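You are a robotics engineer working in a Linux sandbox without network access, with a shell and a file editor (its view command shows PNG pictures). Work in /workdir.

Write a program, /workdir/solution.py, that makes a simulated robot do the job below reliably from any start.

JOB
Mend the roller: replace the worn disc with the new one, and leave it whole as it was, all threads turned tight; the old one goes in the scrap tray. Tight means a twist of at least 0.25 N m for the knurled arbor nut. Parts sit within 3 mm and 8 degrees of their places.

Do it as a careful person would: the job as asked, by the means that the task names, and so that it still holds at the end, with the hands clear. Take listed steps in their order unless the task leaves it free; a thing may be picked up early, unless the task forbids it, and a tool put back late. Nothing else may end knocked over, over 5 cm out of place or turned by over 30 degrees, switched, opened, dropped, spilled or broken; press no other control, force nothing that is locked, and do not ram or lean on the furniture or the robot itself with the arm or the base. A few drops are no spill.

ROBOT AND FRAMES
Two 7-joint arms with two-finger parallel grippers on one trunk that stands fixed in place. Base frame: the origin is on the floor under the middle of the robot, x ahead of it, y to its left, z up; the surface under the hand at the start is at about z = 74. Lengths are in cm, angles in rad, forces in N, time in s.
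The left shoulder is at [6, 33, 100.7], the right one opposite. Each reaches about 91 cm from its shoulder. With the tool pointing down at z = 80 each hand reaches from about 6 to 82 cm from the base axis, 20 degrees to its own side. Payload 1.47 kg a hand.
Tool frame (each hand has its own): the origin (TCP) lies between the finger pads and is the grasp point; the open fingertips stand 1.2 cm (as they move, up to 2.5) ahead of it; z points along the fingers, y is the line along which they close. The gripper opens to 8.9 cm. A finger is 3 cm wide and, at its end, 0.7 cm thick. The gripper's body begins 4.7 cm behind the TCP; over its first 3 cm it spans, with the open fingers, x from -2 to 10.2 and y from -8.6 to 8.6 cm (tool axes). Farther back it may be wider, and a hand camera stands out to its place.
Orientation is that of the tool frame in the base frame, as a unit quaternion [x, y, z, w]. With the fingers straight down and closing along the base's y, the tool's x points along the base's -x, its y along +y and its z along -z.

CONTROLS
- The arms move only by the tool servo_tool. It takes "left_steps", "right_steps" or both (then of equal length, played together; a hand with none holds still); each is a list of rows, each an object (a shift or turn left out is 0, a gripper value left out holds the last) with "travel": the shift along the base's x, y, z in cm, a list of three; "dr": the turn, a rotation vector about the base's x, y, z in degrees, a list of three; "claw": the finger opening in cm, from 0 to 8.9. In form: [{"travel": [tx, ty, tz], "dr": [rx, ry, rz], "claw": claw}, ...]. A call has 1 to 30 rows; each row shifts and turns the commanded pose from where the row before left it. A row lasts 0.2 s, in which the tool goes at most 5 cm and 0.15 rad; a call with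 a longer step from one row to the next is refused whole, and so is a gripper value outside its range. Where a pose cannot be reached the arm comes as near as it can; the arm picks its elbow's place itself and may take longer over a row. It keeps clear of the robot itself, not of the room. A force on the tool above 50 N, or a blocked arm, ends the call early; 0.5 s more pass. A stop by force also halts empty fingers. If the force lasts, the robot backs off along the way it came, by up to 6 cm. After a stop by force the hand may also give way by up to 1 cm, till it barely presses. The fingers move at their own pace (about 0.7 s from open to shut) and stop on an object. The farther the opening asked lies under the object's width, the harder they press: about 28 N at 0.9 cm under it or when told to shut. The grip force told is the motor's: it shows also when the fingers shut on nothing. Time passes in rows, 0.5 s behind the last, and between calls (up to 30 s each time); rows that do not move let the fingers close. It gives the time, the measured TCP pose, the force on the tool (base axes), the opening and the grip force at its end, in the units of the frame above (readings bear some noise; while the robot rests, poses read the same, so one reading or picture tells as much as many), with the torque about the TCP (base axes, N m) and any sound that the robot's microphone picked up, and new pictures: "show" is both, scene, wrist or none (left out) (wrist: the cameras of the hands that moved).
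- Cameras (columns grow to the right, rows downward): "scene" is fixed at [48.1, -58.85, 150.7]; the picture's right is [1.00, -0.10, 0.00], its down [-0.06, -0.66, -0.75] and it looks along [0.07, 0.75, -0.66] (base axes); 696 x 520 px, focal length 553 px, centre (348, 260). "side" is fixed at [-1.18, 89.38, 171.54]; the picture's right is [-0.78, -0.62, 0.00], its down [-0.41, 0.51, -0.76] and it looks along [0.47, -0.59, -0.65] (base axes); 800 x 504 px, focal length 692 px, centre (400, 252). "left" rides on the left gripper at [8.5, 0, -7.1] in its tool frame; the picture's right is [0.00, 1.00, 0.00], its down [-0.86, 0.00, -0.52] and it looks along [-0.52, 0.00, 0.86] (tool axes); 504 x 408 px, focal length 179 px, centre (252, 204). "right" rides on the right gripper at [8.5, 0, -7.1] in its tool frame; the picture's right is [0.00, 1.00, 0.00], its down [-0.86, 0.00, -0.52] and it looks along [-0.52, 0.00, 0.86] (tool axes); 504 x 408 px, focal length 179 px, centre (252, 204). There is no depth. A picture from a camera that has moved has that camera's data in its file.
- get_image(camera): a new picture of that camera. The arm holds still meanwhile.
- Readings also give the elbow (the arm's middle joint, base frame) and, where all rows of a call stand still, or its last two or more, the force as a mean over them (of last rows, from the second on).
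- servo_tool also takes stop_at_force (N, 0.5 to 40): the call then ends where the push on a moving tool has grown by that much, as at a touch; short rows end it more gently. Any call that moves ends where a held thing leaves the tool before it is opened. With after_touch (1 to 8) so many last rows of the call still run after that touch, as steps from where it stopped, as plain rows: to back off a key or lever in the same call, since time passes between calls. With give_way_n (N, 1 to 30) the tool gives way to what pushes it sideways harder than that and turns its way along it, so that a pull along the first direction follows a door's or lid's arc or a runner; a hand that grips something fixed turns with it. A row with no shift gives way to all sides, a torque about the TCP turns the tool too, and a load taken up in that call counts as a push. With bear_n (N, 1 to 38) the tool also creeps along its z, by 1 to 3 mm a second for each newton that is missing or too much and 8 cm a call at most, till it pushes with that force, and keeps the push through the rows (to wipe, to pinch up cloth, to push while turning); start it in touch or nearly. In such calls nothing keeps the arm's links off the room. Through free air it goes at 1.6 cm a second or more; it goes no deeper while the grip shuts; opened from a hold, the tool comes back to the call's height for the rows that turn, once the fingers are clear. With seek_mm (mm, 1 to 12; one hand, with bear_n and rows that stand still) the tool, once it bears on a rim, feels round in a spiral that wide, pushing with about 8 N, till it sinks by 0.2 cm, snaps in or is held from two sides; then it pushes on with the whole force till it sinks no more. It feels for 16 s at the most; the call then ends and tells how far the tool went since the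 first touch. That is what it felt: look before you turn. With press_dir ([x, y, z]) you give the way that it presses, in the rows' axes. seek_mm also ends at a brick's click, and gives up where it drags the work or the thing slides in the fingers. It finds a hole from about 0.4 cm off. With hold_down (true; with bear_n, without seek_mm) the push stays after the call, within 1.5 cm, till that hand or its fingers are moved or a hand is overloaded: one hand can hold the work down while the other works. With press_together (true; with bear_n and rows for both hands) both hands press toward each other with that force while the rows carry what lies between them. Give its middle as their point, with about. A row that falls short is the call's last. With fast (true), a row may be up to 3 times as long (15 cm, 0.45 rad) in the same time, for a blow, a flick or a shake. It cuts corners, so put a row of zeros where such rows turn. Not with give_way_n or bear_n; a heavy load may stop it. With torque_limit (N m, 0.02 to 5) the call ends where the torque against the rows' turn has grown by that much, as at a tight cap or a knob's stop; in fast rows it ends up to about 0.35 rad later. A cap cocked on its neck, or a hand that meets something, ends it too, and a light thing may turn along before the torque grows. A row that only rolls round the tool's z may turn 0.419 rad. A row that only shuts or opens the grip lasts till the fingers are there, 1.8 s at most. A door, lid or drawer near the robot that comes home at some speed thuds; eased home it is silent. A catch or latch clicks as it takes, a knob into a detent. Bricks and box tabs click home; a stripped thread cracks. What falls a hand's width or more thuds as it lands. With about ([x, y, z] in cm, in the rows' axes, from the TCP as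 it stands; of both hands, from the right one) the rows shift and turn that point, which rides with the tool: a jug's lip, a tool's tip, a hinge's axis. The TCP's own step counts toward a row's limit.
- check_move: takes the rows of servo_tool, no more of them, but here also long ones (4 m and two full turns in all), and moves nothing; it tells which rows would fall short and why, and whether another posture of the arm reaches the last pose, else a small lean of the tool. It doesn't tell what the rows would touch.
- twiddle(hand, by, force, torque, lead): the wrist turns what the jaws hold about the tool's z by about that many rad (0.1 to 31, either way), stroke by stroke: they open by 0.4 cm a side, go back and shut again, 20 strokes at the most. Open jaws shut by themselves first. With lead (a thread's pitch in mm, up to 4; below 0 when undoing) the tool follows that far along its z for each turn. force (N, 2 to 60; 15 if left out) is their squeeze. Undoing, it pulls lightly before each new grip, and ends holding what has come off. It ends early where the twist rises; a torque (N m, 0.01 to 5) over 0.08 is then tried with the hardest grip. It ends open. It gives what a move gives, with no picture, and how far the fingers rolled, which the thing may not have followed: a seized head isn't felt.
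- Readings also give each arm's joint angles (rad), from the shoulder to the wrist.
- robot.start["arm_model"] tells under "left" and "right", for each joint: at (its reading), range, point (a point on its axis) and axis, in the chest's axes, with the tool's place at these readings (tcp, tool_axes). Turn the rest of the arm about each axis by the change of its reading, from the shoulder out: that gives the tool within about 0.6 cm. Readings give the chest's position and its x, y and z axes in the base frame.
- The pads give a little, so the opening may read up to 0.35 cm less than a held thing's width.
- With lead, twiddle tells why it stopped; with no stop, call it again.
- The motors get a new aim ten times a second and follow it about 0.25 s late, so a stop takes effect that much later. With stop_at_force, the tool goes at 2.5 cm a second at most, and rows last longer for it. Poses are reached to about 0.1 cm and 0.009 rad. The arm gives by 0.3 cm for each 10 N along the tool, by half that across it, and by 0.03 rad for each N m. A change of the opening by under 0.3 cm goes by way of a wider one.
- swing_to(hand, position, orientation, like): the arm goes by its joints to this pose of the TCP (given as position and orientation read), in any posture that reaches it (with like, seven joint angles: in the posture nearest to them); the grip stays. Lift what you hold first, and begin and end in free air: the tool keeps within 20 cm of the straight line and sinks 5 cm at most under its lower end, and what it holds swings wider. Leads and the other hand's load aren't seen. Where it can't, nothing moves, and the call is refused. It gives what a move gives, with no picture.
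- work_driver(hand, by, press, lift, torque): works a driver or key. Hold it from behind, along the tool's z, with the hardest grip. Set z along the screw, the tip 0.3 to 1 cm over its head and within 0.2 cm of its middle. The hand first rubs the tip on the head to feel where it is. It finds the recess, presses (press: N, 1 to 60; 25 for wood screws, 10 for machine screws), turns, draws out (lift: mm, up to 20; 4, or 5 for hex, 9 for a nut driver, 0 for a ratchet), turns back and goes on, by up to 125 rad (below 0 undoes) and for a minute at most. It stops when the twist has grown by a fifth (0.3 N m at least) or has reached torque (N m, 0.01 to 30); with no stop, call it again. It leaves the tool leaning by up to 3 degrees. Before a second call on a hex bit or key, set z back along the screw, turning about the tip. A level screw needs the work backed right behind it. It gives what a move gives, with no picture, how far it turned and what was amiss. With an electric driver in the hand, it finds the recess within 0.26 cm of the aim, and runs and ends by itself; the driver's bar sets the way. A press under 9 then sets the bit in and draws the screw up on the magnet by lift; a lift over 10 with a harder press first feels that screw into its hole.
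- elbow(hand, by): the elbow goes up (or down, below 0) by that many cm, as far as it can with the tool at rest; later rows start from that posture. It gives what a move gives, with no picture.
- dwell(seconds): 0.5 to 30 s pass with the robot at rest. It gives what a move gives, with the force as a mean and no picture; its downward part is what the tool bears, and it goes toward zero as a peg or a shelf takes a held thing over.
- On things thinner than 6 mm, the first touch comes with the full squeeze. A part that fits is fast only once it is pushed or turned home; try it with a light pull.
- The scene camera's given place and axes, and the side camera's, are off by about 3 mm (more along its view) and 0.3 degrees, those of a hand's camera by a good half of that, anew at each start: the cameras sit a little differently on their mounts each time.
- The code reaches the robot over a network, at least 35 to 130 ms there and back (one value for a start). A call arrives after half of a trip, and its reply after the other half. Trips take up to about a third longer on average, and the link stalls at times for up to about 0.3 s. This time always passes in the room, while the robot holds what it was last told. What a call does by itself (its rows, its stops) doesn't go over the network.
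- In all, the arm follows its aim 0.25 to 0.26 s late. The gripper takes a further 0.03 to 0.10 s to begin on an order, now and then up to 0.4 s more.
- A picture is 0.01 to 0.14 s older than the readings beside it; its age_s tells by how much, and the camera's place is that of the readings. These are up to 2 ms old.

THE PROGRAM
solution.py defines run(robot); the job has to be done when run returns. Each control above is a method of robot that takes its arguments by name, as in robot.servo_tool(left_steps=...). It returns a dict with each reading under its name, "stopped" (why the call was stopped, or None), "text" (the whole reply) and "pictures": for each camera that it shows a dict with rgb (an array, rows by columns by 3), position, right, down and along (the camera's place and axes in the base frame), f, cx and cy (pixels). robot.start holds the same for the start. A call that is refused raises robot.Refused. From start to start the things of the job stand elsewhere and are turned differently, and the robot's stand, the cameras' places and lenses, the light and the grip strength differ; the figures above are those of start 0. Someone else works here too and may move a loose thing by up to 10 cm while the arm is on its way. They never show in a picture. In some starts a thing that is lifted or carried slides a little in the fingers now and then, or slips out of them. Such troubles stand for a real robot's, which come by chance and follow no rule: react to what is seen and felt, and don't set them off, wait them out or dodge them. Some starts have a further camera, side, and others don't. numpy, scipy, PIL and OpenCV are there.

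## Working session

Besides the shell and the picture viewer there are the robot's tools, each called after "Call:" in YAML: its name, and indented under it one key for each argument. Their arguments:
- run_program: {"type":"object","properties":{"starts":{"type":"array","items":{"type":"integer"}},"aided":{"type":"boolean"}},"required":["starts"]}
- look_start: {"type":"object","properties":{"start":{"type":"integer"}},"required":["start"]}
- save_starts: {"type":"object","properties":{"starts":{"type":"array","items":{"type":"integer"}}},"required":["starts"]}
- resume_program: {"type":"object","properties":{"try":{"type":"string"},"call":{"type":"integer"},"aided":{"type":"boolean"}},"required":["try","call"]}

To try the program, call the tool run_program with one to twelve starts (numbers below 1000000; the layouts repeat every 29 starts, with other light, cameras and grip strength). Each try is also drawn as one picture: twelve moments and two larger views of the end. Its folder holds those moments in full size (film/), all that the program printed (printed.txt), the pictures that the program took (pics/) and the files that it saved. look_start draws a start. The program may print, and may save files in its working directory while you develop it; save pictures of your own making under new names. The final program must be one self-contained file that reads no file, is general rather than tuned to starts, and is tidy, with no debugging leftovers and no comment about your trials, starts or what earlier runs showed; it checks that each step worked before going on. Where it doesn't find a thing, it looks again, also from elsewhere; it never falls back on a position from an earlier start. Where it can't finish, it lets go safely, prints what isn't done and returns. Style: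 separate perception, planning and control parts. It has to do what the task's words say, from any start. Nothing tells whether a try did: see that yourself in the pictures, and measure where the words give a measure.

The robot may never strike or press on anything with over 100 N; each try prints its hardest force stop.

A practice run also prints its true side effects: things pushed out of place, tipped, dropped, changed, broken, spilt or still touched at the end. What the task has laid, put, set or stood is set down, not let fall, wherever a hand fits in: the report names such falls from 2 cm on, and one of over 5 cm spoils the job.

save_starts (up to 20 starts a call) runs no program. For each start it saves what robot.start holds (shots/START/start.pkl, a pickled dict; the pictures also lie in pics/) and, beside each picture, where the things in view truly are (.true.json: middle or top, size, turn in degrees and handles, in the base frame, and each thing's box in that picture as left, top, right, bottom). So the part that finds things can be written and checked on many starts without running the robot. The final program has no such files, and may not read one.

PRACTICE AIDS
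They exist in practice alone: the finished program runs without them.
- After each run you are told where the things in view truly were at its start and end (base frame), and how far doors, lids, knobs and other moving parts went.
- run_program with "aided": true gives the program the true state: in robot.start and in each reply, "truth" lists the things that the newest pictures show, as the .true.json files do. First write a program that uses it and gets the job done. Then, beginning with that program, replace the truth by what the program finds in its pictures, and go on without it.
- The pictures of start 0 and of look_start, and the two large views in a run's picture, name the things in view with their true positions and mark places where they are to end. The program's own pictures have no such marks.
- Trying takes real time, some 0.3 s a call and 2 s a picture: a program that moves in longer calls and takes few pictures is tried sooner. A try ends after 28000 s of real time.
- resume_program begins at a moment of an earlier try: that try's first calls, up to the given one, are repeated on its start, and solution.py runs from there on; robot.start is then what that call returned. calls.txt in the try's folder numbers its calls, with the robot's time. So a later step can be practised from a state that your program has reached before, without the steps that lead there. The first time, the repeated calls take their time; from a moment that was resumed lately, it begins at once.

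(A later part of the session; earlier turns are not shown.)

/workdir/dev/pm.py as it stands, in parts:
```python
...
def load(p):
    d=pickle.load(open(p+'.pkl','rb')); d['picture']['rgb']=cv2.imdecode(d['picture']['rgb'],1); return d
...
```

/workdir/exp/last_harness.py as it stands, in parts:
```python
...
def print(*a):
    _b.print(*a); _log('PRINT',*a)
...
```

```bash
cd /workdir && grep "##\|==" runs/035_start87/log.txt | cut -c1-200; tail -22 runs/035_start87/log.txt | cut -c1-250
```

```text
   ## dropped ([54.3, 28.4, 75.1], 0) tcp [48.21, 48.06, 99.0] gap 8.87 F [-0.7, -0.4, 1.0]
   ## mishap the disc slipped out of the fingers
   ## dropped ([51.1, 35.1, 75.1], 0) tcp [48.05, 48.0, 98.86] gap 8.86 F [0.5, -0.7, -1.0]
   ## dropped ([48.3, 46.8, 75.1], 0) tcp [47.95, 48.06, 99.01] gap 8.87 F [1.0, 0.5, 0.1]
   ## dropped ([47.2, 49.4, 75.1], 180) tcp [48.04, 47.82, 98.96] gap 8.9 F [0.1, -0.3, -0.1]
== chord slant 0.0 heading 17 side 1 [47.2, 49.4, 75.1]
   ## in ([47.4, 49.3, 75.1], 180) tcp [43.98, 48.26, 75.43] gap 8.9 F [0.5, 0.8, -0.5]
   ## shut ([47.4, 49.3, 75.1], 180) tcp [43.99, 48.24, 75.46] gap 8.9 F [-0.9, -0.8, 0.5]
   ## up ([47.3, 49.3, 85.1], 180) tcp [43.9, 48.25, 85.45] gap 8.9 F [0.4, 0.3, -2.7]
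   ## turned ([45.8, 48.8, 82.5], 129) tcp [43.94, 48.27, 85.46] gap 8.9 F [0.1, -0.2, -2.6]
   ## carried ([49.8, 48.6, 82.5], 128) tcp [47.93, 48.02, 85.54] gap 8.9 F [0.2, 1.2, -2.6]
   ## turned back ([51.3, 49.0, 85.1], 179) tcp [47.95, 47.92, 85.48] gap 8.9 F [0.0, 0.3, -2.2]
   ## touch ([51.4, 49.1, 75.1], 180) tcp [47.98, 48.01, 75.48] gap 8.9 F [-0.5, 0.4, -1.0]
   ## open ([51.4, 49.1, 75.1], 180) tcp [47.98, 48.01, 75.48] gap 8.9 F [-0.7, -0.5, -0.1]
   ## end ([51.4, 49.1, 75.1], 180) tcp [47.96, 47.97, 83.47] gap 8.9 F [0.7, -0.2, 1.0]
== chord slant 0.9 heading 17 side 1 [51.4, 49.1, 75.1]
   ## in ([51.4, 49.1, 75.1], 180) tcp [47.94, 48.04, 76.1] gap 8.9 F [-0.3, 0.7, -0.5]
   ## shut ([51.4, 49.1, 75.1], 180) tcp [47.93, 48.03, 76.12] gap 8.84 F [-0.1, -0.2, 0.0]
   ## up ([50.9, 48.9, 84.1], 154) tcp [48.0, 47.99, 86.18] gap 8.72 F [0.0, 1.0, -2.0]
   ## turned ([45.5, 47.3, 83.6], 54) tcp [48.07, 48.08, 86.25] gap 8.67 F [-0.3, 0.8, -2.5]
   ## carried ([45.4, 47.2, 83.5], 54) tcp [47.9, 48.0, 86.18] gap 8.67 F [-0.4, 0.6, -2.0]
   ## turned back ([50.9, 48.8, 84.1], 154) tcp [47.92, 47.91, 86.24] gap 8.67 F [0.2, 0.9, -1.1]
   ## touch ([51.0, 48.9, 75.8], 158) tcp [47.9, 47.9, 77.72] gap 8.67 F [0.3, -0.9, -0.3]
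   ## open ([50.2, 48.7, 75.1], 180) tcp [47.89, 47.9, 77.71] gap 8.9 F [0.3, -0.3, 0.6]
   ## end ([50.2, 48.7, 75.1], 180) tcp [45.57, 47.26, 84.51] gap 8.9 F [-0.2, 0.1, 1.2]
== chord slant 0.5 heading 17 side 1 [50.2, 48.7, 75.1]
   ## in ([50.3, 48.7, 75.1], 180) tcp [46.4, 47.42, 76.05] gap 8.9 F [0.3, -0.9, 0.2]
   ## shut ([50.3, 48.6, 75.1], 180) tcp [46.4, 47.44, 76.08] gap 8.82 F [-0.1, 0.2, 1.0]
   ## up ([50.1, 48.6, 84.7], 169) tcp [46.36, 47.43, 86.12] gap 8.76 F [-0.3, -0.5, -1.9]
   ## turned ([47.0, 47.7, 82.0], 108) tcp [46.3, 47.44, 86.14] gap 8.76 F [1.4, -0.4, -2.9]
   ## MISHAP the left hand did not get to where it was sent
   ## mishap the left hand did not get to where it was sent
   ## mishap the left hand did not get to where it was sent
   ## mishap the left hand did not get to where it was sent
   ## mishap the left hand did not get to where it was sent
   ## mishap the left hand did not get to where it was sent
   ## mishap the left hand did not get to where it was sent
>> search disc
#189 t277 l 5r [0.0, 0.0, 12.18] g- -> p[46.24, 47.35, 86.94] h17.3 lean[-27.8, -8.5] F[-0.7, -0.5, -1.8] gap8.76 q7 3.0  left hand out of reach, approached as far as the arm can: row 1 (row 1: joint 5, 6, 7 at its end (1 is at the shoulder); short b
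   ## mishap the left hand did not get to where it was sent
#190 image scene
>> search disc
#191 t278 l 5r [0.0, 0.0, 12.02] g- -> p[46.2, 47.35, 87.09] h17.3 lean[-27.8, -8.5] F[0.1, -0.2, -2.4] gap8.76 q7 3.0  left hand out of reach, approached as far as the arm can: row 1 (row 1: joint 5, 6, 7 at its end (1 is at the shoulder); short by 
   ## mishap the left hand did not get to where it was sent
Traceback (most recent call last):
  File "solution.py", line 2159, in run
    try: _exp(_Proxy(robot))
         ~~~~^^^^^^^^^^^^^^^
  File "solution.py", line 2154, in _exp
    attempt(ring,job,A,0.8,0.45,0.0,-0.8)
    ~~~~~~~^^^^^^^^^^^^^^^^^^^^^^^^^^^^^^
  File "solution.py", line 2147, in attempt
    try: f(*a,**k)
         ~^^^^^^^^
  File "solution.py", line 2130, in ring
    t=invert(job,job.layout.parts[0],A,SPOT); assert t and t["tilt"]>170
                                                     ^^^^^^^^^^^^^^^^^^^
AssertionError
```

View /workdir/runs/035_start87/film.png

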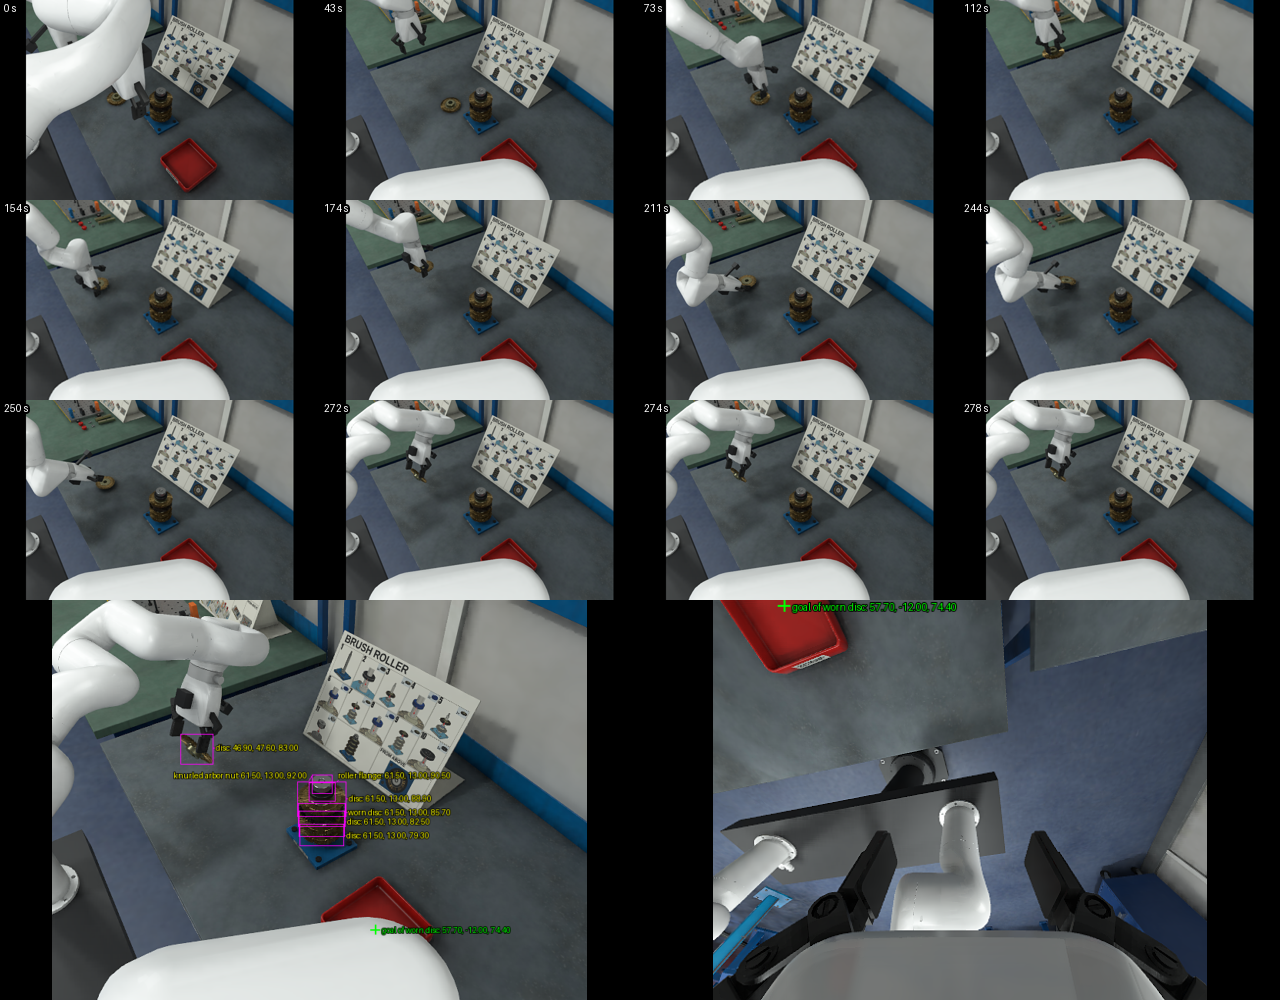

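```bash
cd /workdir && awk '/== chord slant 0.9/{f=1} f' runs/035_start87/log.txt | grep -v image | cut -c1-330 | head -60; python3 - <<'EOF'
import pickle,glob
s=pickle.load(open(sorted(glob.glob('shots/*/start.pkl'))[0],'rb'))
for k,v in s['arm_model']['left'].items(): print(k,v)
EOF
```

```text
== chord slant 0.9 heading 17 side 1 [51.4, 49.1, 75.1]
#131 t200 l 2r [0.0, 0.0, 4.53] g- -> p[47.98, 47.96, 87.99] h17.2 lean[0.1, -0.2] F[-0.3, 0.4, -0.5] gap8.90 q7 -0.1  
#132 t203 l 10r [-1.82, -0.48, -6.83] claw 8.9 g- -> p[46.12, 47.44, 81.16] h17.0 lean[42.6, 13.4] F[-0.3, 0.7, 0.7] gap8.90 q7 0.3  
#133 t206 l 10r [0.04, 0.04, -5.0] g5.0 -> p[46.2, 47.53, 76.16] h17.4 lean[42.9, 13.3] F[-0.3, 0.1, 0.7] gap8.90 q7 0.4  
#134 t209 l 13r [1.77, 0.51, 0.0] g6.0 -> p[47.95, 48.05, 76.11] h16.8 lean[42.9, 13.0] F[-0.3, 0.7, -0.4] gap8.90 q7 0.4  
#135 t210 l dwell g- -> p[47.94, 48.04, 76.1] h16.8 lean[42.9, 13.0] F[-0.3, 0.7, -0.5] gap8.90 q7 0.4  
   ## in ([51.4, 49.1, 75.1], 180) tcp [47.94, 48.04, 76.1] gap 8.9 F [-0.3, 0.7, -0.5]
#138 t211 l 1r [0.0, 0.0, 0.0] claw 7.5 g- -> p[47.93, 48.03, 76.12] h16.8 lean[42.9, 13.0] F[-0.1, -0.2, 0.0] gap8.84 q7 0.4  
   ## shut ([51.4, 49.1, 75.1], 180) tcp [47.93, 48.03, 76.12] gap 8.84 F [-0.1, -0.2, 0.0]
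#140 t216 l 21r [0.0, 0.0, 10.0] g10.0 -> p[47.98, 48.0, 86.18] h16.8 lean[42.9, 13.0] F[-0.1, -0.3, -2.0] gap8.72 q7 0.2  
#141 t217 l dwell g- -> p[48.0, 47.99, 86.18] h16.8 lean[42.9, 13.0] F[0.0, 1.0, -2.0] gap8.72 q7 0.2  
   ## up ([50.9, 48.9, 84.1], 154) tcp [48.0, 47.99, 86.18] gap 8.72 F [0.0, 1.0, -2.0]
#144 t222 l 20r [0.0, 0.0, 0.0] g- -> p[48.08, 48.09, 86.26] h17.7 lean[-42.6, -13.1] F[0.3, 0.1, -2.7] gap8.67 q7 -0.1  
#145 t223 l dwell g- -> p[48.07, 48.08, 86.25] h17.7 lean[-42.6, -13.1] F[-0.3, 0.8, -2.5] gap8.67 q7 -0.1  
   ## turned ([45.5, 47.3, 83.6], 54) tcp [48.07, 48.08, 86.25] gap 8.67 F [-0.3, 0.8, -2.5]
#148 t224 l 2r [-0.07, -0.08, -0.07] g- -> p[47.9, 48.0, 86.18] h17.2 lean[-42.8, -13.4] F[-0.4, 0.6, -2.0] gap8.67 q7 -0.1  
   ## carried ([45.4, 47.2, 83.5], 54) tcp [47.9, 48.0, 86.18] gap 8.67 F [-0.4, 0.6, -2.0]
#150 t229 l 20r [0.0, 0.0, 0.0] g- -> p[47.92, 47.91, 86.24] h16.6 lean[42.6, 12.9] F[0.2, 0.9, -1.1] gap8.67 q7 0.3  
   ## turned back ([50.9, 48.8, 84.1], 154) tcp [47.92, 47.91, 86.24] gap 8.67 F [0.2, 0.9, -1.1]
#152 t231 l 6r [0.0, 0.0, -2.68] g4.0 -> p[47.92, 47.99, 83.39] h16.5 lean[42.5, 13.0] F[-1.0, 0.5, -3.2] gap8.67 q7 0.4  
#153 t237 l 30r [0.0, -0.03, -2.97] g4.0 -> p[47.92, 47.97, 80.44] h16.5 lean[42.5, 13.0] F[0.3, -0.7, -2.6] gap8.67 q7 0.5  
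#154 t244 l 30r [0.0, -0.03, -2.97] g4.0 -> p[47.9, 47.9, 77.72] h16.6 lean[42.7, 13.2] F[0.3, -0.9, -0.3] gap8.67 q7 0.5 STOP stopped in row 30 (left hand): the force on the tool changed by as much as  
   ## touch ([51.0, 48.9, 75.8], 158) tcp [47.9, 47.9, 77.72] gap 8.67 F [0.3, -0.9, -0.3]
#156 t245 l 1r [0.0, 0.0, 0.0] claw 8.9 g- -> p[47.89, 47.9, 77.71] h16.6 lean[42.7, 13.2] F[0.3, -0.3, 0.6] gap8.90 q7 0.5  
   ## open ([50.2, 48.7, 75.1], 180) tcp [47.89, 47.9, 77.71] gap 8.9 F [0.3, -0.3, 0.6]
#158 t247 l 7r [-2.23, -0.69, 1.88] g5.0 -> p[45.72, 47.27, 79.51] h16.6 lean[42.7, 13.2] F[0.3, -0.1, 0.0] gap8.90 q7 0.5  
#159 t250 l 11r [0.0, 0.0, 5.0] g10.0 -> p[45.57, 47.26, 84.51] h16.6 lean[42.7, 13.2] F[-0.2, 0.1, 1.2] gap8.90 q7 0.3  
   ## end ([50.2, 48.7, 75.1], 180) tcp [45.57, 47.26, 84.51] gap 8.9 F [-0.2, 0.1, 1.2]
== chord slant 0.5 heading 17 side 1 [50.2, 48.7, 75.1]
#162 t251 l 2r [0.0, 0.0, 3.49] g- -> p[45.67, 47.2, 88.0] h16.5 lean[42.7, 13.1] F[-0.7, -0.4, -0.4] gap8.90 q7 -0.0  
#163 t253 l 5r [-1.07, -0.23, -6.97] claw 8.9 g- -> p[44.49, 47.08, 80.98] h17.3 lean[26.2, 8.6] F[0.3, 0.0, -0.3] gap8.90 q7 0.4  
#164 t255 l 10r [0.11, -0.11, -4.95] g5.0 -> p[44.66, 46.96, 76.07] h17.0 lean[25.9, 7.7] F[-0.4, 0.5, -0.4] gap8.90 q7 0.6  
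#165 t258 l 13r [1.75, 0.57, -0.04] g6.0 -> p[46.41, 47.42, 76.06] h17.0 lean[26.6, 8.1] F[0.0, -0.5, 1.2] gap8.90 q7 0.7  
#166 t259 l dwell g- -> p[46.4, 47.42, 76.05] h17.0 lean[26.6, 8.1] F[0.3, -0.9, 0.2] gap8.90 q7 0.7  
   ## in ([50.3, 48.7, 75.1], 180) tcp [46.4, 47.42, 76.05] gap 8.9 F [0.3, -0.9, 0.2]
#169 t261 l 1r [0.0, 0.0, 0.0] claw 7.5 g- -> p[46.4, 47.44, 76.08] h17.0 lean[26.6, 8.2] F[-0.1, 0.2, 1.0] gap8.82 q7 0.7  
   ## shut ([50.3, 48.6, 75.1], 180) tcp [46.4, 47.44, 76.08] gap 8.82 F [-0.1, 0.2, 1.0]
#171 t266 l 21r [0.0, 0.0, 10.0] g10.0 -> p[46.36, 47.44, 86.14] h16.9 lean[26.5, 8.1] F[0.1, 0.1, -2.5] gap8.76 q7 2.1  
#172 t267 l dwell g- -> p[46.36, 47.43, 86.12] h17.0 lean[26.5, 8.1] F[-0.3, -0.5, -1.9] gap8.76 q7 2.1  
   ## up ([50.1, 48.6, 84.7], 169) tcp [46.36, 47.43, 86.12] gap 8.76 F [-0.3, -0.5, -1.9]
#175 t270 l 16r [0.0, 0.0, 0.0] g- -> p[46.31, 47.48, 86.16] h17.3 lean[-27.8, -8.5] F[0.7, 0.2, -2.3] gap8.76 q7 3.0  left hand out of reach, approached as far as the arm can: row 12 (row 12: joint 5, 6, 7 at its end (1 is at the shoulder); short by 0.1 cm and 0.105 rad)
#176 t271 l dwell g- -> p[46.3, 47.44, 86.14] h17.3 lean[-27.8, -8.5] F[1.4, -0.4, -2.9] gap8.76 q7 3.0  
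   ## turned ([47.0, 47.7, 82.0], 108) tcp [46.3, 47.44, 86.14] gap 8.76 F [1.4, -0.4, -2.9]
#179 t272 l 4r [1.7, 0.56, -0.02] g- -> p[46.3, 47.44, 86.14] h17.3 lean[-27.8, -8.5] F[0.3, 0.3, -1.4] gap8.76 q7 3.0  left hand out of reach, approached as far as the arm can: row 1 (row 1: joint 5, 6, 7 at its end (1 is at the shoulder); short by 0.3 cm and 0.052 rad)
   ## MISHAP the left hand did not get to where it was sent
>> search disc
#181 t273 l 5r [0.0, 0.0, 12.82] g- -> p[46.31, 47.44, 86.39] h17.3 lean[-27.8, -8.5] F[1.1, -0.5, -2.2] gap8.76 q7 3.0  left hand out of reach, approached as far as the arm can: row 1 (row 1: joint 5, 6, 7 at its end (1 is at the shoulder); short by 1.1 cm and 0.0 rad)
   ## mishap the left hand did not get to where it was sent
>> search disc
#183 t274 l 5r [0.0, 0.0, 12.57] g- -> p[46.3, 47.43, 86.51] h17.3 lean[-27.8, -8.5] F[0.0, 1.1, -0.7] gap8.76 q7 3.0  left hand out of reach, approached as far as the arm can: row 1 (row 1: joint 5, 6, 7 at its end (1 is at the shoulder); short by 1.2 cm and 0.0 rad)
   ## mishap the left hand did not get to where it was sent
>> search disc
#185 t275 l 5r [0.0, 0.0, 12.45] g- -> p[46.29, 47.44, 86.67] h17.3 lean[-27.8, -8.5] F[0.8, 0.2, -2.1] gap8.76 q7 3.0  left hand out of reach, approached as far as the arm can: row 1 (row 1: joint 5, 6, 7 at its end (1 is at the shoulder); short by 1.2 cm and 0.0 rad)
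   ## mishap the left hand did not get to where it was sent
>> search disc
#187 t276 l 5r [0.0, 0.0, 12.29] g- -> p[46.23, 47.33, 86.78] h17.3 lean[-27.8, -8.5] F[0.3, 1.1, -1.8] gap8.76 q7 3.0  left hand out of reach, approached as far as the arm can: row 1 (row 1: joint 5, 6, 7 at its end (1 is at the shoulder); short by 1.1 cm and 0.0 rad)
   ## mishap the left hand did not get to where it was sent
>> search disc
#189 t277 l 5r [0.0, 0.0, 12.18] g- -> p[46.24, 47.35, 86.94] h17.3 lean[-27.8, -8.5] F[-0.7, -0.5, -1.8] gap8.76 q7 3.0  left hand out of reach, approached as far as the arm can: row 1 (row 1: joint 5, 6, 7 at its end (1 is at the shoulder); short by 1.1 cm and 0.0 rad)
   ## mishap the left hand did not get to where it was sent
at [0.83305, -0.56479, -0.50876, 2.05513, -0.26354, 1.59157, -2.7543]
range [[-3.05433, 3.05433], [-2.02458, 2.05949], [-3.05433, 3.05433], [-0.05236, 3.15905], [-3.05433, 3.05433], [-1.65806, 3.10669], [-3.05433, 3.05433]]
point [[6.0, 33.0, 0.0], [6.0, 33.0, 0.0], [-4.55, 44.61, 24.75], [-0.05, 43.46, 27.2], [32.28, 32.46, 35.38], [32.28, 32.46, 35.38], [39.31, 29.58, 25.68]]
axis [[0.0, 0.0, -1.0], [0.74, 0.6726, 0.0], [0.3601, -0.3961, -0.8447], [0.3696, 0.8919, -0.2607], [-0.9257, 0.3776, -0.0205], [0.3777, 0.9259, -0.0002], [0.0004, 0.0001, 1.0]]
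slides [False, False, False, False, False, False, False]
tcp [39.3, 29.58, 10.7]
tool_axes [[-1.0, 0.0, 0.0004], [0.0, 1.0, -0.0001], [-0.0004, -0.0001, -1.0]]
```

```bash
cd /workdir && for f in runs/*/log.txt; do grep -h -A0 "^     found\|^     grip" $f | sed "s|^|$(dirname $f | cut -d/ -f2) |"; done | cut -c1-150 | tail -90; cat exp/inject.py; cat dev/t_lean.py
```

```text
023_start14 --
023_start14      grip [([-1.1, 0.0, 2.75], [0.0, 0.0])]
023_start16      found askew [67.16, 15.12, 79.03] 71  TRUE [67.1, 15.1, 78.9] tilt 73
023_start16 --
023_start16      grip [([-1.67, 0.0, 2.72], [45.0, 0.0])]
023_start16 --
023_start16      found askew [59.2, -0.96, 74.45] 0  TRUE [59.2, -1.0, 74.5] tilt 0
023_start16 --
023_start16      grip [([1.25, 0.0, 2.3], [-22.0, 0.0])]
023_start16 --
023_start16      found on the bench [55.59, 19.39, 74.45] 0  TRUE [55.6, 19.4, 74.5] tilt 0
023_start17      found on the bench [37.38, 8.73, 75.05] 0  TRUE [37.4, 8.7, 75.1] tilt 0
023_start17 --
023_start17      found on the bench [62.02, 2.74, 75.45] 0  TRUE [62.0, 2.7, 75.5] tilt 0
023_start17 --
023_start17      found on the bench [62.08, 2.74, 75.45] 0  TRUE [62.1, 2.7, 75.5] tilt 0
023_start17 --
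023_start17      found askew [59.8, 31.6, 75.96] 11  TRUE [59.8, 31.7, 75.8] tilt 8
023_start17 --
023_start17      grip [([0.0, 0.0, 2.75], [0.0, 0.0])]
023_start17 --
023_start17      found on the bench [54.78, 47.73, 75.05] 0  TRUE [54.8, 47.7, 75.1] tilt 0
023_start17 --
023_start17      found on the bench [40.68, 30.16, 74.45] 0  TRUE [40.7, 30.2, 74.5] tilt 0
023_start3      found on the bench [29.64, -30.49, 74.96] 0  TRUE [29.6, -30.5, 75.0] tilt 0
023_start3 --
023_start3      found on the arbor [51.47, -27.03, 90.46] 0  TRUE [51.5, -27.0, 90.5] tilt 0
023_start3 --
023_start3      found askew [44.35, -10.14, 75.06] 180  TRUE [44.4, -10.1, 75.1] tilt 180
023_start3 --
023_start3      grip [([0.0, -0.5, 7.11], [0.0, 45.0])]
023_start3 --
023_start3      found on the bench [41.27, -8.28, 75.06] 0  TRUE [41.3, -8.3, 75.1] tilt 0
023_start3 --
023_start3      found on the bench [45.81, -10.65, 75.06] 0  TRUE [45.8, -10.7, 75.1] tilt 0
023_start3 --
023_start3      found on the bench [39.43, -21.93, 75.06] 0  TRUE [39.4, -21.9, 75.1] tilt 0
023_start4      found askew [46.0, 19.05, 78.47] 116  TRUE [46.0, 19.1, 78.4] tilt 114
023_start4 --
023_start4      found askew [46.03, 19.04, 78.48] 116  TRUE [46.0, 19.1, 78.4] tilt 114
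023_start4 --
023_start4      found askew [48.12, 44.23, 78.47] 116  TRUE [47.4, 41.9, 75.1] tilt 0
023_start4 --
023_start4      found askew [49.37, 39.31, 78.97] 87  TRUE [47.4, 41.9, 75.1] tilt 0
023_start4 --
023_start4      found askew [45.09, 41.81, 78.22] 122  TRUE [47.4, 41.9, 75.1] tilt 0
023_start4 --
023_start4      found askew [48.86, 44.35, 78.5] 115  TRUE [47.4, 41.9, 75.1] tilt 0
023_start4 --
023_start4      found askew [49.28, 39.94, 78.36] 118  TRUE [47.4, 41.9, 75.1] tilt 0
023_start5      found askew [54.83, 21.86, 74.96] 0  TRUE [54.8, 21.9, 75.0] tilt 0
023_start5 --
023_start5      grip [([0.12, 0.0, 2.45], [-22.0, 0.0])]
023_start5 --
023_start5      found on the bench [38.62, 22.15, 75.06] 0  TRUE [38.7, 22.1, 75.1] tilt 0
023_start7      found on the bench [63.11, -5.04, 74.96] 0  TRUE [63.1, -5.1, 75.0] tilt 0
023_start7 --
023_start7      found on the arbor [56.48, 8.03, 90.44] 0  TRUE [56.5, 8.0, 90.5] tilt 0
023_start7 --
023_start7      found on the bench [52.23, -5.77, 75.06] 0  TRUE [52.2, -5.8, 75.1] tilt 0
023_start7 --
023_start7      found askew [46.85, 0.77, 75.5] 5  TRUE [46.9, 0.8, 75.8] tilt 9
023_start7 --
023_start7      grip [([-1.67, 0.0, 2.72], [45.0, 0.0])]
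023_start9      found askew [14.73, -17.47, 74.96] 0  TRUE [14.7, -17.5, 75.0] tilt 0
023_start9 --
023_start9      grip [([0.06, 0.0, 1.96], [-11.0, 0.0])]
024_start7      found askew [46.62, 0.76, 75.78] 8  TRUE [46.6, 0.7, 75.7] tilt 8
024_start7 --
024_start7      grip [([1.1, 0.0, 2.75], [0.0, 0.0])]
026_start7      found askew [46.62, 0.77, 75.73] 8  TRUE [46.6, 0.7, 75.7] tilt 8
028_start0      found askew [58.78, 3.7, 75.06] 180  TRUE [58.7, 3.7, 75.1] tilt 180
028_start0 --
028_start0      found askew [60.7, 3.93, 75.06] 180  TRUE [60.7, 3.9, 75.1] tilt 180
028_start0 --
028_start0      found askew [63.12, 3.57, 75.06] 180  TRUE [63.1, 3.5, 75.1] tilt 180
028_start0 --
028_start0      found askew [65.5, 3.78, 75.06] 180  TRUE [65.5, 3.8, 75.1] tilt 180
028_start0 --
028_start0      found askew [67.36, 4.54, 75.06] 180  TRUE [67.4, 4.5, 75.1] tilt 180
028_start0 --
028_start0      found askew [69.87, 5.71, 75.06] 180  TRUE [69.9, 5.7, 75.1] tilt 180
028_start0 --
028_start0      found askew [71.17, 6.57, 75.06] 180  TRUE [71.2, 6.6, 75.1] tilt 180
028_start0 --
028_start0      found askew [72.4, 9.01, 75.06] 180  TRUE [72.4, 9.0, 75.1] tilt 180
028_start0 --
028_start0      found askew [73.56, 10.43, 75.06] 180  TRUE [73.6, 10.4, 75.1] tilt 180
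028_start0 --
028_start0      found askew [74.43, 12.74, 75.06] 180  TRUE [74.4, 12.7, 75.1] tilt 180

# ---- practice only: drop parts on purpose
_INJ={'n':0,'rng':None,'done':{}}
_travel=Job.travel
def _drop_travel(self,arm,goal,opening=None):
    if _INJ['rng'] is None: _INJ['rng']=np.random.default_rng(int(abs(self.layout.arbor[0]*1000))+SEED)
    rng=_INJ['rng']; part=arm.load
    if part and length((goal.p-arm.pose.p)[:2])>10 and _INJ['n']<MAXDROPS and _INJ['done'].get(id(part),0)<2 and rng.random()<PDROP[part.kind.name] and not is_pinch(arm.grip):
        _INJ['n']+=1; _INJ['done'][id(part)]=_INJ['done'].get(id(part),0)+1
        self.make_way(arm)
        course=self.layout.low_course(arm.side,arm.course(goal),arm.hull(opening))
        if course[0].p[2]>arm.pose.p[2]+0.3: arm.move(course[0])
        ks=[k for k in range(1,15) if length((course[k].p-self.layout.arbor)[:2])>1.5]
        k=int(rng.choice(ks)); far=length((course[k].p-self.layout.arbor)[:2])
        w=2*part.kind.radius+1.6
        if rng.random()<PTILT and far>8:
            tilt=rng.uniform(0.5,1.0); arm.move_along(course[1:k+1])
            arm.move(within_reach(arm.side,arm.pose.at_height(max(arm.pose.p[2],self.layout.bench+rng.uniform(14,22)))))
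            keep=arm.pose; away=unit((keep.p-self.layout.arbor)*[1,1,0]); back=-toward(bearing(arm.side,keep.p))
            axis=np.cross(UP,unit(back+0.5*toward(rng.uniform(0,6.28))))
            arm.play(rows_along([keep,Pose(spin(tilt*axis)@keep.R,keep.p)],3.0))
            arm.release(LOST); _log('   ## DROP',part.kind.name,'far %.1f z %.0f tilt %.0f'%(far,keep.p[2],np.degrees(tilt)))
            arm.play(rows_along([arm.pose,keep],3.0))
        else:
            rows=rows_along([arm.pose,*course[1:]],3.0,eased=True); at=arm.pose.p+np.cumsum([r['travel'] for r in rows],0)
            i=int(np.argmin(length(at-course[k].p))); rows[max(i-1,0)]['claw']=w
            self.rig.do('servo_tool',**{arm.side+'_steps':rows[:min(i+2,30)]})
            arm.release(LOST); _log('   ## DROP',part.kind.name,'far %.1f z %.0f moving'%(far,course[k].p[2]))
        raise Mishap(f'the {part.kind.name} was dropped on purpose')
    return _travel(self,arm,goal,opening)
Job.travel=_drop_travel
SEED,MAXDROPS,PTILT=0,5,0.5
PDROP={'nut':0.6,'flange':0.3,'spacer':0.3,'disc':0.6,'worn disc':0.4}
import sys,time; sys.path[:0]=['.','dev']
from clean import *
d=lambda a:int(round(np.degrees(a)))
def mk(stack,A=(51.5,23,92.95)):
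    L=Layout(np.array(A),Pose.level([A[0]-5,A[1]-23,74.35]),[])
    L.grid=BenchMap(L.bench); L.open_map=np.full(L.grid.xy.shape[:2],20.); L.plate=Pose.level([*A[:2],L.bench+1.5],0.)
    return L
for seat in (89.95,86.75):
  for tilt,dist in ((114,6.75),(72,7.4),(90,7.0),(128,7.5),(50,8.3)):
    for az in (215,180,270,90,45,0):
        L=mk(seat); out=toward(np.radians(az))
        R=spin(np.radians(tilt)*np.cross(UP,out)) if tilt<=90 else spin(-np.radians(tilt)*np.cross(UP,out))
        p=Part(DISC,DISC.stood(R,np.append(L.arbor[:2]+dist*out[:2],L.bench)),ASKEW,seat); L.parts.append(p)
        r=L.ranked('left',list(direct_grasps(DISC,p.pose)),p)
        best=max(r,key=lambda e:e[0]); ok=[e for e in r if e[0]>-0.2]
        f=lambda e:'room %.1f lean %d off %d pinch %d'%(e[0],180-d(e[1].path[0].tilt),d(wrap(e[1].path[0].turn-bearing('left',e[1].path[0].p))),is_pinch(e[1].grip))
        print(seat,tilt,az,len(r),len(ok),'roomiest',f(best),'| first',ok and f(ok[0]))
        if not ok:
            t0=time.time(); n=L.nudges('left',p,0); print('      nudges',len(n),n and ((n[0].path[0].p-L.arbor).round(1),(n[0].path[-1].p-L.arbor).round(1),d(n[0].path[0].turn),round(n[0].cost,1)),round(time.time()-t0,1))
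```

```bash
cd /workdir && grep -h "out of reach" runs/02[0-4]*/log.txt | sed 's/.*\(short by [^)]*\).*/\1/' | sort | uniq -c | sort -rn | head -20; ls runs | cut -d_ -f1 | uniq -c | tr '\n' ' '; cat dev/edit.py; cat dev/sum.py
```

```text
      4 short by 1.1 cm and 0.035 rad
      2 short by 1.1 cm and 0.0 rad
      2 short by 0.6 cm and 0.07 rad
      1 short by 1.8 cm and 0.07 rad
      1 short by 1.4 cm and 0.017 rad
      1 short by 1.1 cm and 0.052 rad
      1 short by 1.0 cm and 0.035 rad
      1 short by 0.9 cm and 0.035 rad
      1 short by 0.9 cm and 0.0 rad
      1 short by 0.7 cm and 0.0 rad
      1 short by 0.5 cm and 0.052 rad
      1 short by 0.5 cm and 0.035 rad
      1 short by 0.4 cm and 0.035 rad
      1 004       1 005       1 006       1 007       1 008       1 009       1 010       1 013       4 014      12 015       3 016       4 017      12 018       4 019      10 020      10 021      12 022      10 023       1 024      12 025       1 026       1 027       1 028       1 029       1 030       1 031       1 032       1 033       1 034       1 035 def edit(p,*pairs):
    s=open(p).read()
    for a,b in pairs:
        assert s.count(a)==1,(p,a,s.count(a))
        s=s.replace(a,b)
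    open(p,'w').write(s)
import sys,glob,re
for d in sorted(glob.glob('runs/%s_start*'%sys.argv[1]),key=lambda d:int(d.split('start')[1])):
    if len(sys.argv)>2 and d.split('start')[1] not in sys.argv[2:]: continue
    print('==',d)
    for i,l in enumerate(open(d+'/log.txt')):
        l=l.rstrip().replace('np.float64','')
        if re.search(r'## |PRINT|^     (found|grip|seen)|EXC|Traceback|Error|real s',l): print(i+1,l[:200])
```

```bash
cd /workdir && for f in runs/0{17,18,19,20,21,22,23}*/log.txt; do grep -h "^     found\|^     grip\|^>> search" $f | awk -v r=$(dirname $f | cut -d/ -f2) '/^>> search/{k=$3" "$4; next} {print r, k, $0}' ; done | grep "disc" | grep -v "on the bench\|on the arbor" | cut -c1-150; sed -n 1,40p src/b_perception.py; grep -n "^def \|^class " src/b_perception.py
```

```text
020_start0 worn disc      found askew [57.01, 0.95, 75.06] 180  TRUE [57.1, 0.9, 75.1] tilt 180
020_start0 worn disc      found askew [58.73, 0.89, 75.06] 180  TRUE [58.8, 0.9, 75.1] tilt 180
020_start0 worn disc      found askew [58.75, 0.86, 75.06] 180  TRUE [58.8, 0.9, 75.1] tilt 180
020_start0 worn disc      found askew [58.74, 0.89, 75.06] 180  TRUE [58.8, 0.9, 75.1] tilt 180
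020_start0 worn disc      found askew [58.76, 0.89, 75.06] 180  TRUE [58.8, 0.9, 75.1] tilt 180
020_start0 worn disc      found askew [60.38, 0.63, 75.06] 180  TRUE [60.4, 0.7, 75.1] tilt 180
020_start0 worn disc      found askew [60.35, 0.69, 75.06] 180  TRUE [60.4, 0.7, 75.1] tilt 180
020_start0 worn disc      found askew [60.36, 0.68, 75.06] 180  TRUE [60.4, 0.7, 75.1] tilt 180
020_start0 worn disc      found askew [61.54, 0.74, 75.06] 180  TRUE [61.6, 0.8, 75.1] tilt 180
020_start16 disc       found askew [62.94, 23.92, 75.03] 180  TRUE [63.0, 23.9, 75.1] tilt 180
020_start16 disc       found askew [64.07, 22.58, 75.03] 180  TRUE [64.1, 22.6, 75.1] tilt 180
020_start16 disc       found askew [65.09, 21.33, 75.03] 180  TRUE [65.1, 21.3, 75.1] tilt 180
020_start16 disc       found askew [65.89, 20.78, 75.03] 180  TRUE [66.0, 20.8, 75.1] tilt 180
020_start16 disc       found askew [66.59, 22.09, 75.03] 180  TRUE [66.7, 22.1, 75.1] tilt 180
020_start16 disc       found askew [66.6, 22.11, 75.03] 180  TRUE [66.7, 22.1, 75.1] tilt 180
020_start16 disc       found askew [66.59, 22.09, 75.03] 180  TRUE [66.7, 22.1, 75.1] tilt 180
020_start16 disc       found askew [69.3, 22.83, 78.5] 114  TRUE [67.7, 20.8, 75.1] tilt 180
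020_start16 disc       found askew [67.64, 21.0, 75.03] 180  TRUE [67.7, 20.8, 75.1] tilt 180
020_start17 disc       found askew [59.62, 30.95, 75.95] 11  TRUE [59.6, 31.0, 75.8] tilt 9
020_start17 disc       grip [([0.0, 0.0, 2.75], [0.0, 0.0])]
020_start17 disc       found askew [58.13, 39.53, 75.05] 180  TRUE [58.1, 39.5, 75.1] tilt 180
020_start17 disc       found askew [58.13, 39.52, 75.05] 180  TRUE [58.1, 39.5, 75.1] tilt 180
020_start17 disc       found askew [58.13, 39.51, 75.05] 180  TRUE [58.1, 39.5, 75.1] tilt 180
020_start17 disc       found askew [59.11, 37.75, 75.05] 180  TRUE [59.1, 37.7, 75.1] tilt 180
020_start17 disc       found askew [59.64, 36.64, 75.05] 180  TRUE [59.6, 36.7, 75.1] tilt 180
020_start17 disc       found askew [59.66, 36.63, 75.05] 180  TRUE [59.6, 36.7, 75.1] tilt 180
020_start2 worn disc      found askew [63.91, -10.08, 75.45] 180  TRUE [63.9, -10.1, 75.5] tilt 180
020_start5 disc       found askew [43.52, 16.25, 75.05] 180  TRUE [43.5, 16.2, 75.1] tilt 180
020_start5 disc       found askew [45.2, 15.44, 75.05] 180  TRUE [45.2, 15.4, 75.1] tilt 180
020_start5 disc       found askew [46.9, 14.46, 75.05] 180  TRUE [46.9, 14.5, 75.1] tilt 180
020_start5 disc       found askew [48.26, 13.66, 75.05] 180  TRUE [48.3, 13.6, 75.1] tilt 180
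020_start5 disc       found askew [49.34, 12.39, 75.05] 180  TRUE [49.4, 12.4, 75.1] tilt 180
020_start5 disc       found askew [50.11, 10.93, 75.05] 180  TRUE [50.1, 10.9, 75.1] tilt 180
020_start5 disc       found askew [50.66, 9.75, 75.05] 180  TRUE [50.7, 9.7, 75.1] tilt 180
020_start5 disc       found askew [57.71, 28.26, 78.34] 119  TRUE [60.1, 28.9, 75.1] tilt 0
020_start5 disc       found askew [61.11, 31.3, 78.48] 116  TRUE [60.1, 28.9, 75.1] tilt 0
020_start7 disc       found askew [19.74, 17.16, 75.05] 180  TRUE [19.8, 17.2, 73.9] tilt 180
020_start7 disc       found askew [19.75, 17.24, 75.05] 180  TRUE [19.8, 17.2, 73.9] tilt 180
020_start7 disc       found askew [19.82, 17.22, 75.05] 180  TRUE [19.9, 17.2, 73.9] tilt 180
020_start7 disc       found askew [19.87, 17.22, 75.05] 180  TRUE [19.9, 17.2, 73.9] tilt 180
020_start7 disc       found askew [23.37, 17.26, 78.96] 88  TRUE [19.2, 18.0, 73.9] tilt 180
020_start7 disc       found askew [19.22, 18.08, 75.05] 180  TRUE [19.3, 18.1, 73.9] tilt 180
020_start7 disc       found askew [19.22, 18.07, 75.05] 180  TRUE [19.3, 18.1, 73.9] tilt 180
020_start7 disc       found askew [19.27, 18.09, 75.05] 180  TRUE [19.4, 18.1, 73.9] tilt 180
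020_start7 disc       found askew [19.31, 18.09, 75.05] 180  TRUE [19.4, 18.1, 73.9] tilt 180
023_start0 worn disc      found askew [64.23, -0.07, 75.06] 180  TRUE [64.3, -0.1, 75.1] tilt 180
023_start0 worn disc      found askew [64.26, -0.07, 75.06] 180  TRUE [64.3, -0.1, 75.1] tilt 180
023_start0 worn disc      found askew [64.53, -0.29, 75.06] 180  TRUE [64.6, -0.3, 75.1] tilt 180
023_start0 worn disc      found askew [64.56, -0.29, 75.06] 180  TRUE [64.6, -0.3, 75.1] tilt 180
023_start0 worn disc      found askew [64.55, -0.29, 75.06] 180  TRUE [64.6, -0.3, 75.1] tilt 180
023_start0 worn disc      found askew [64.29, -0.65, 75.06] 180  TRUE [64.3, -0.6, 75.1] tilt 180
023_start0 worn disc      found askew [64.29, -0.65, 75.06] 180  TRUE [64.3, -0.6, 75.1] tilt 180
023_start0 worn disc      found askew [64.28, -0.67, 75.06] 180  TRUE [64.3, -0.6, 75.1] tilt 180
023_start0 worn disc      found askew [63.9, -1.0, 75.06] 180  TRUE [63.9, -1.0, 75.1] tilt 180
023_start14 disc       found askew [48.33, -4.93, 75.65] 7  TRUE [48.3, -4.9, 75.6] tilt 6
023_start14 disc       grip [([0.0, 0.0, 2.75], [0.0, 0.0])]
023_start14 disc       found askew [45.57, -15.87, 75.84] 9  TRUE [45.6, -15.8, 75.7] tilt 7
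023_start14 disc       grip [([-1.1, 0.0, 2.75], [0.0, 0.0])]
023_start16 disc       found askew [67.16, 15.12, 79.03] 71  TRUE [67.1, 15.1, 78.9] tilt 73
023_start16 disc       grip [([-1.67, 0.0, 2.72], [45.0, 0.0])]
023_start17 disc       found askew [59.8, 31.6, 75.96] 11  TRUE [59.8, 31.7, 75.8] tilt 8
023_start17 disc       grip [([0.0, 0.0, 2.75], [0.0, 0.0])]
023_start3 disc       found askew [44.35, -10.14, 75.06] 180  TRUE [44.4, -10.1, 75.1] tilt 180
023_start3 disc       grip [([0.0, -0.5, 7.11], [0.0, 45.0])]
023_start4 disc       found askew [46.0, 19.05, 78.47] 116  TRUE [46.0, 19.1, 78.4] tilt 114
023_start4 disc       found askew [46.03, 19.04, 78.48] 116  TRUE [46.0, 19.1, 78.4] tilt 114
023_start4 disc       found askew [48.12, 44.23, 78.47] 116  TRUE [47.4, 41.9, 75.1] tilt 0
023_start4 disc       found askew [49.37, 39.31, 78.97] 87  TRUE [47.4, 41.9, 75.1] tilt 0
023_start4 disc       found askew [45.09, 41.81, 78.22] 122  TRUE [47.4, 41.9, 75.1] tilt 0
023_start4 disc       found askew [48.86, 44.35, 78.5] 115  TRUE [47.4, 41.9, 75.1] tilt 0
023_start4 disc       found askew [49.28, 39.94, 78.36] 118  TRUE [47.4, 41.9, 75.1] tilt 0
023_start7 worn disc      found askew [46.85, 0.77, 75.5] 5  TRUE [46.9, 0.8, 75.8] tilt 9
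023_start7 worn disc      grip [([-1.67, 0.0, 2.72], [45.0, 0.0])]
# ------------------------------------------------------------------------------ perception

@dataclass
class View:
    """A picture with its camera's pose. For a hand's camera, the last three tell what hides things."""
    picture: dict
    camera: Pose
    balance: np.ndarray
    tool: Pose = None
    gap: float = 0.0
    load_radius: float = 0.0

    @property
    def origin(self):
        return self.camera.p

    @cached_property
    def image(self):
        return cv2.GaussianBlur(np.asarray(self.picture["rgb"], np.float32), (0, 0), 0.5)

    @cached_property
    def colours(self):
        """Brightness, log(red / green) and log(blue / green), all as against the bench."""
        rgb = (cv2.GaussianBlur(self.image, (0, 0), 0.8) + 8) / self.balance
        red, green, blue = np.moveaxis(np.log(rgb), 2, 0)
        return np.dstack([rgb.mean(axis=2), red - green, blue - green]).astype(np.float32)

    @cached_property
    def edges(self):
        return edge_field(self.image)

    def project(self, points):
        local = (points - self.origin) @ self.camera.R
        centre = np.array([self.picture["cx"], self.picture["cy"]]) - 0.5
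        return centre + self.picture["f"] * local[..., :2] / np.maximum(local[..., 2:], 1e-3)

    def sees(self, points):
        """Whether the points lie in the picture and are not behind the hand."""
        pixels = self.project(points)
        rows, columns = self.image.shape[:2]
4:class View:
60:def camera_pose(picture):
65:def sample(image, pixels):
71:def edge_field(image):
79:def doubled(normals):
84:def is_red(colour):
88:def is_blue(colour):
92:def is_brass(colour):
97:def is_bench(colour):
101:class BenchMap:
148:def bench_colour(picture):
157:def find_roller(grid, views):
166:def find_plate(grid, views, centre):
174:def find_spare(grid, views, roller):
182:def find_tray(grid, views):
196:def open_bench(grid, views, things):
211:def ring_edge(radius, z, count=48):
217:def bore_edge(kind, z):
226:def wall_edges(radius, top, bottom, eye):
234:def fringe_edge(eye):
242:def fixed_edges(kind, above):
256:def hidden(kind, points, eye):
269:def outline(kind, pose, origin):
283:def pictured_outline(view, kind, pose):
294:def one_per_cell(places, cell):
299:def nearest_edges(view, pixels, normals, reach):
318:class Sighting:
323:def edge_equations(view, kind, pose, reach):
335:def fit_part(views, kind, start, height_sd, tilt_sd, reaches=(3.0, 2.5, 2.0, 1.5, 1.25, 1.25)):
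358:def edge_matches(view, pixels, normals):
363:def fit_face(view, kind, start, height_sd, tilt_sd):
373:def evidence(matches):
378:def stands_alone(view, kind, pose):
384:def outline_evidence(view, kind, pose, alone):
393:def ring_colours(view, pose, radius, z):
398:def share(marks):
402:def has_red_hub(view, pose):
407:def has_colour(view, kind, pose):
421:def outline_peaks(view, kind, plane, attitudes, reach, count, allowed):
459:def anywhere(places):
463:def bore_turns(kind):
467:def find_part(view, kind, plane, reach, height_sd=0.003, tilt_sd=0.005, coloured=True, allowed=anywhere):
476:def lying_poses(kind):
484:def fit_fallen(views, first, kind, start):
496:def find_fallen(views, kind, spot, reach, allowed=anywhere):
508:def spot_fallen(grid, view, kind, possible, nooks):
516:def calibrate(views, top):
544:def find_held(view, kind, grip):
```

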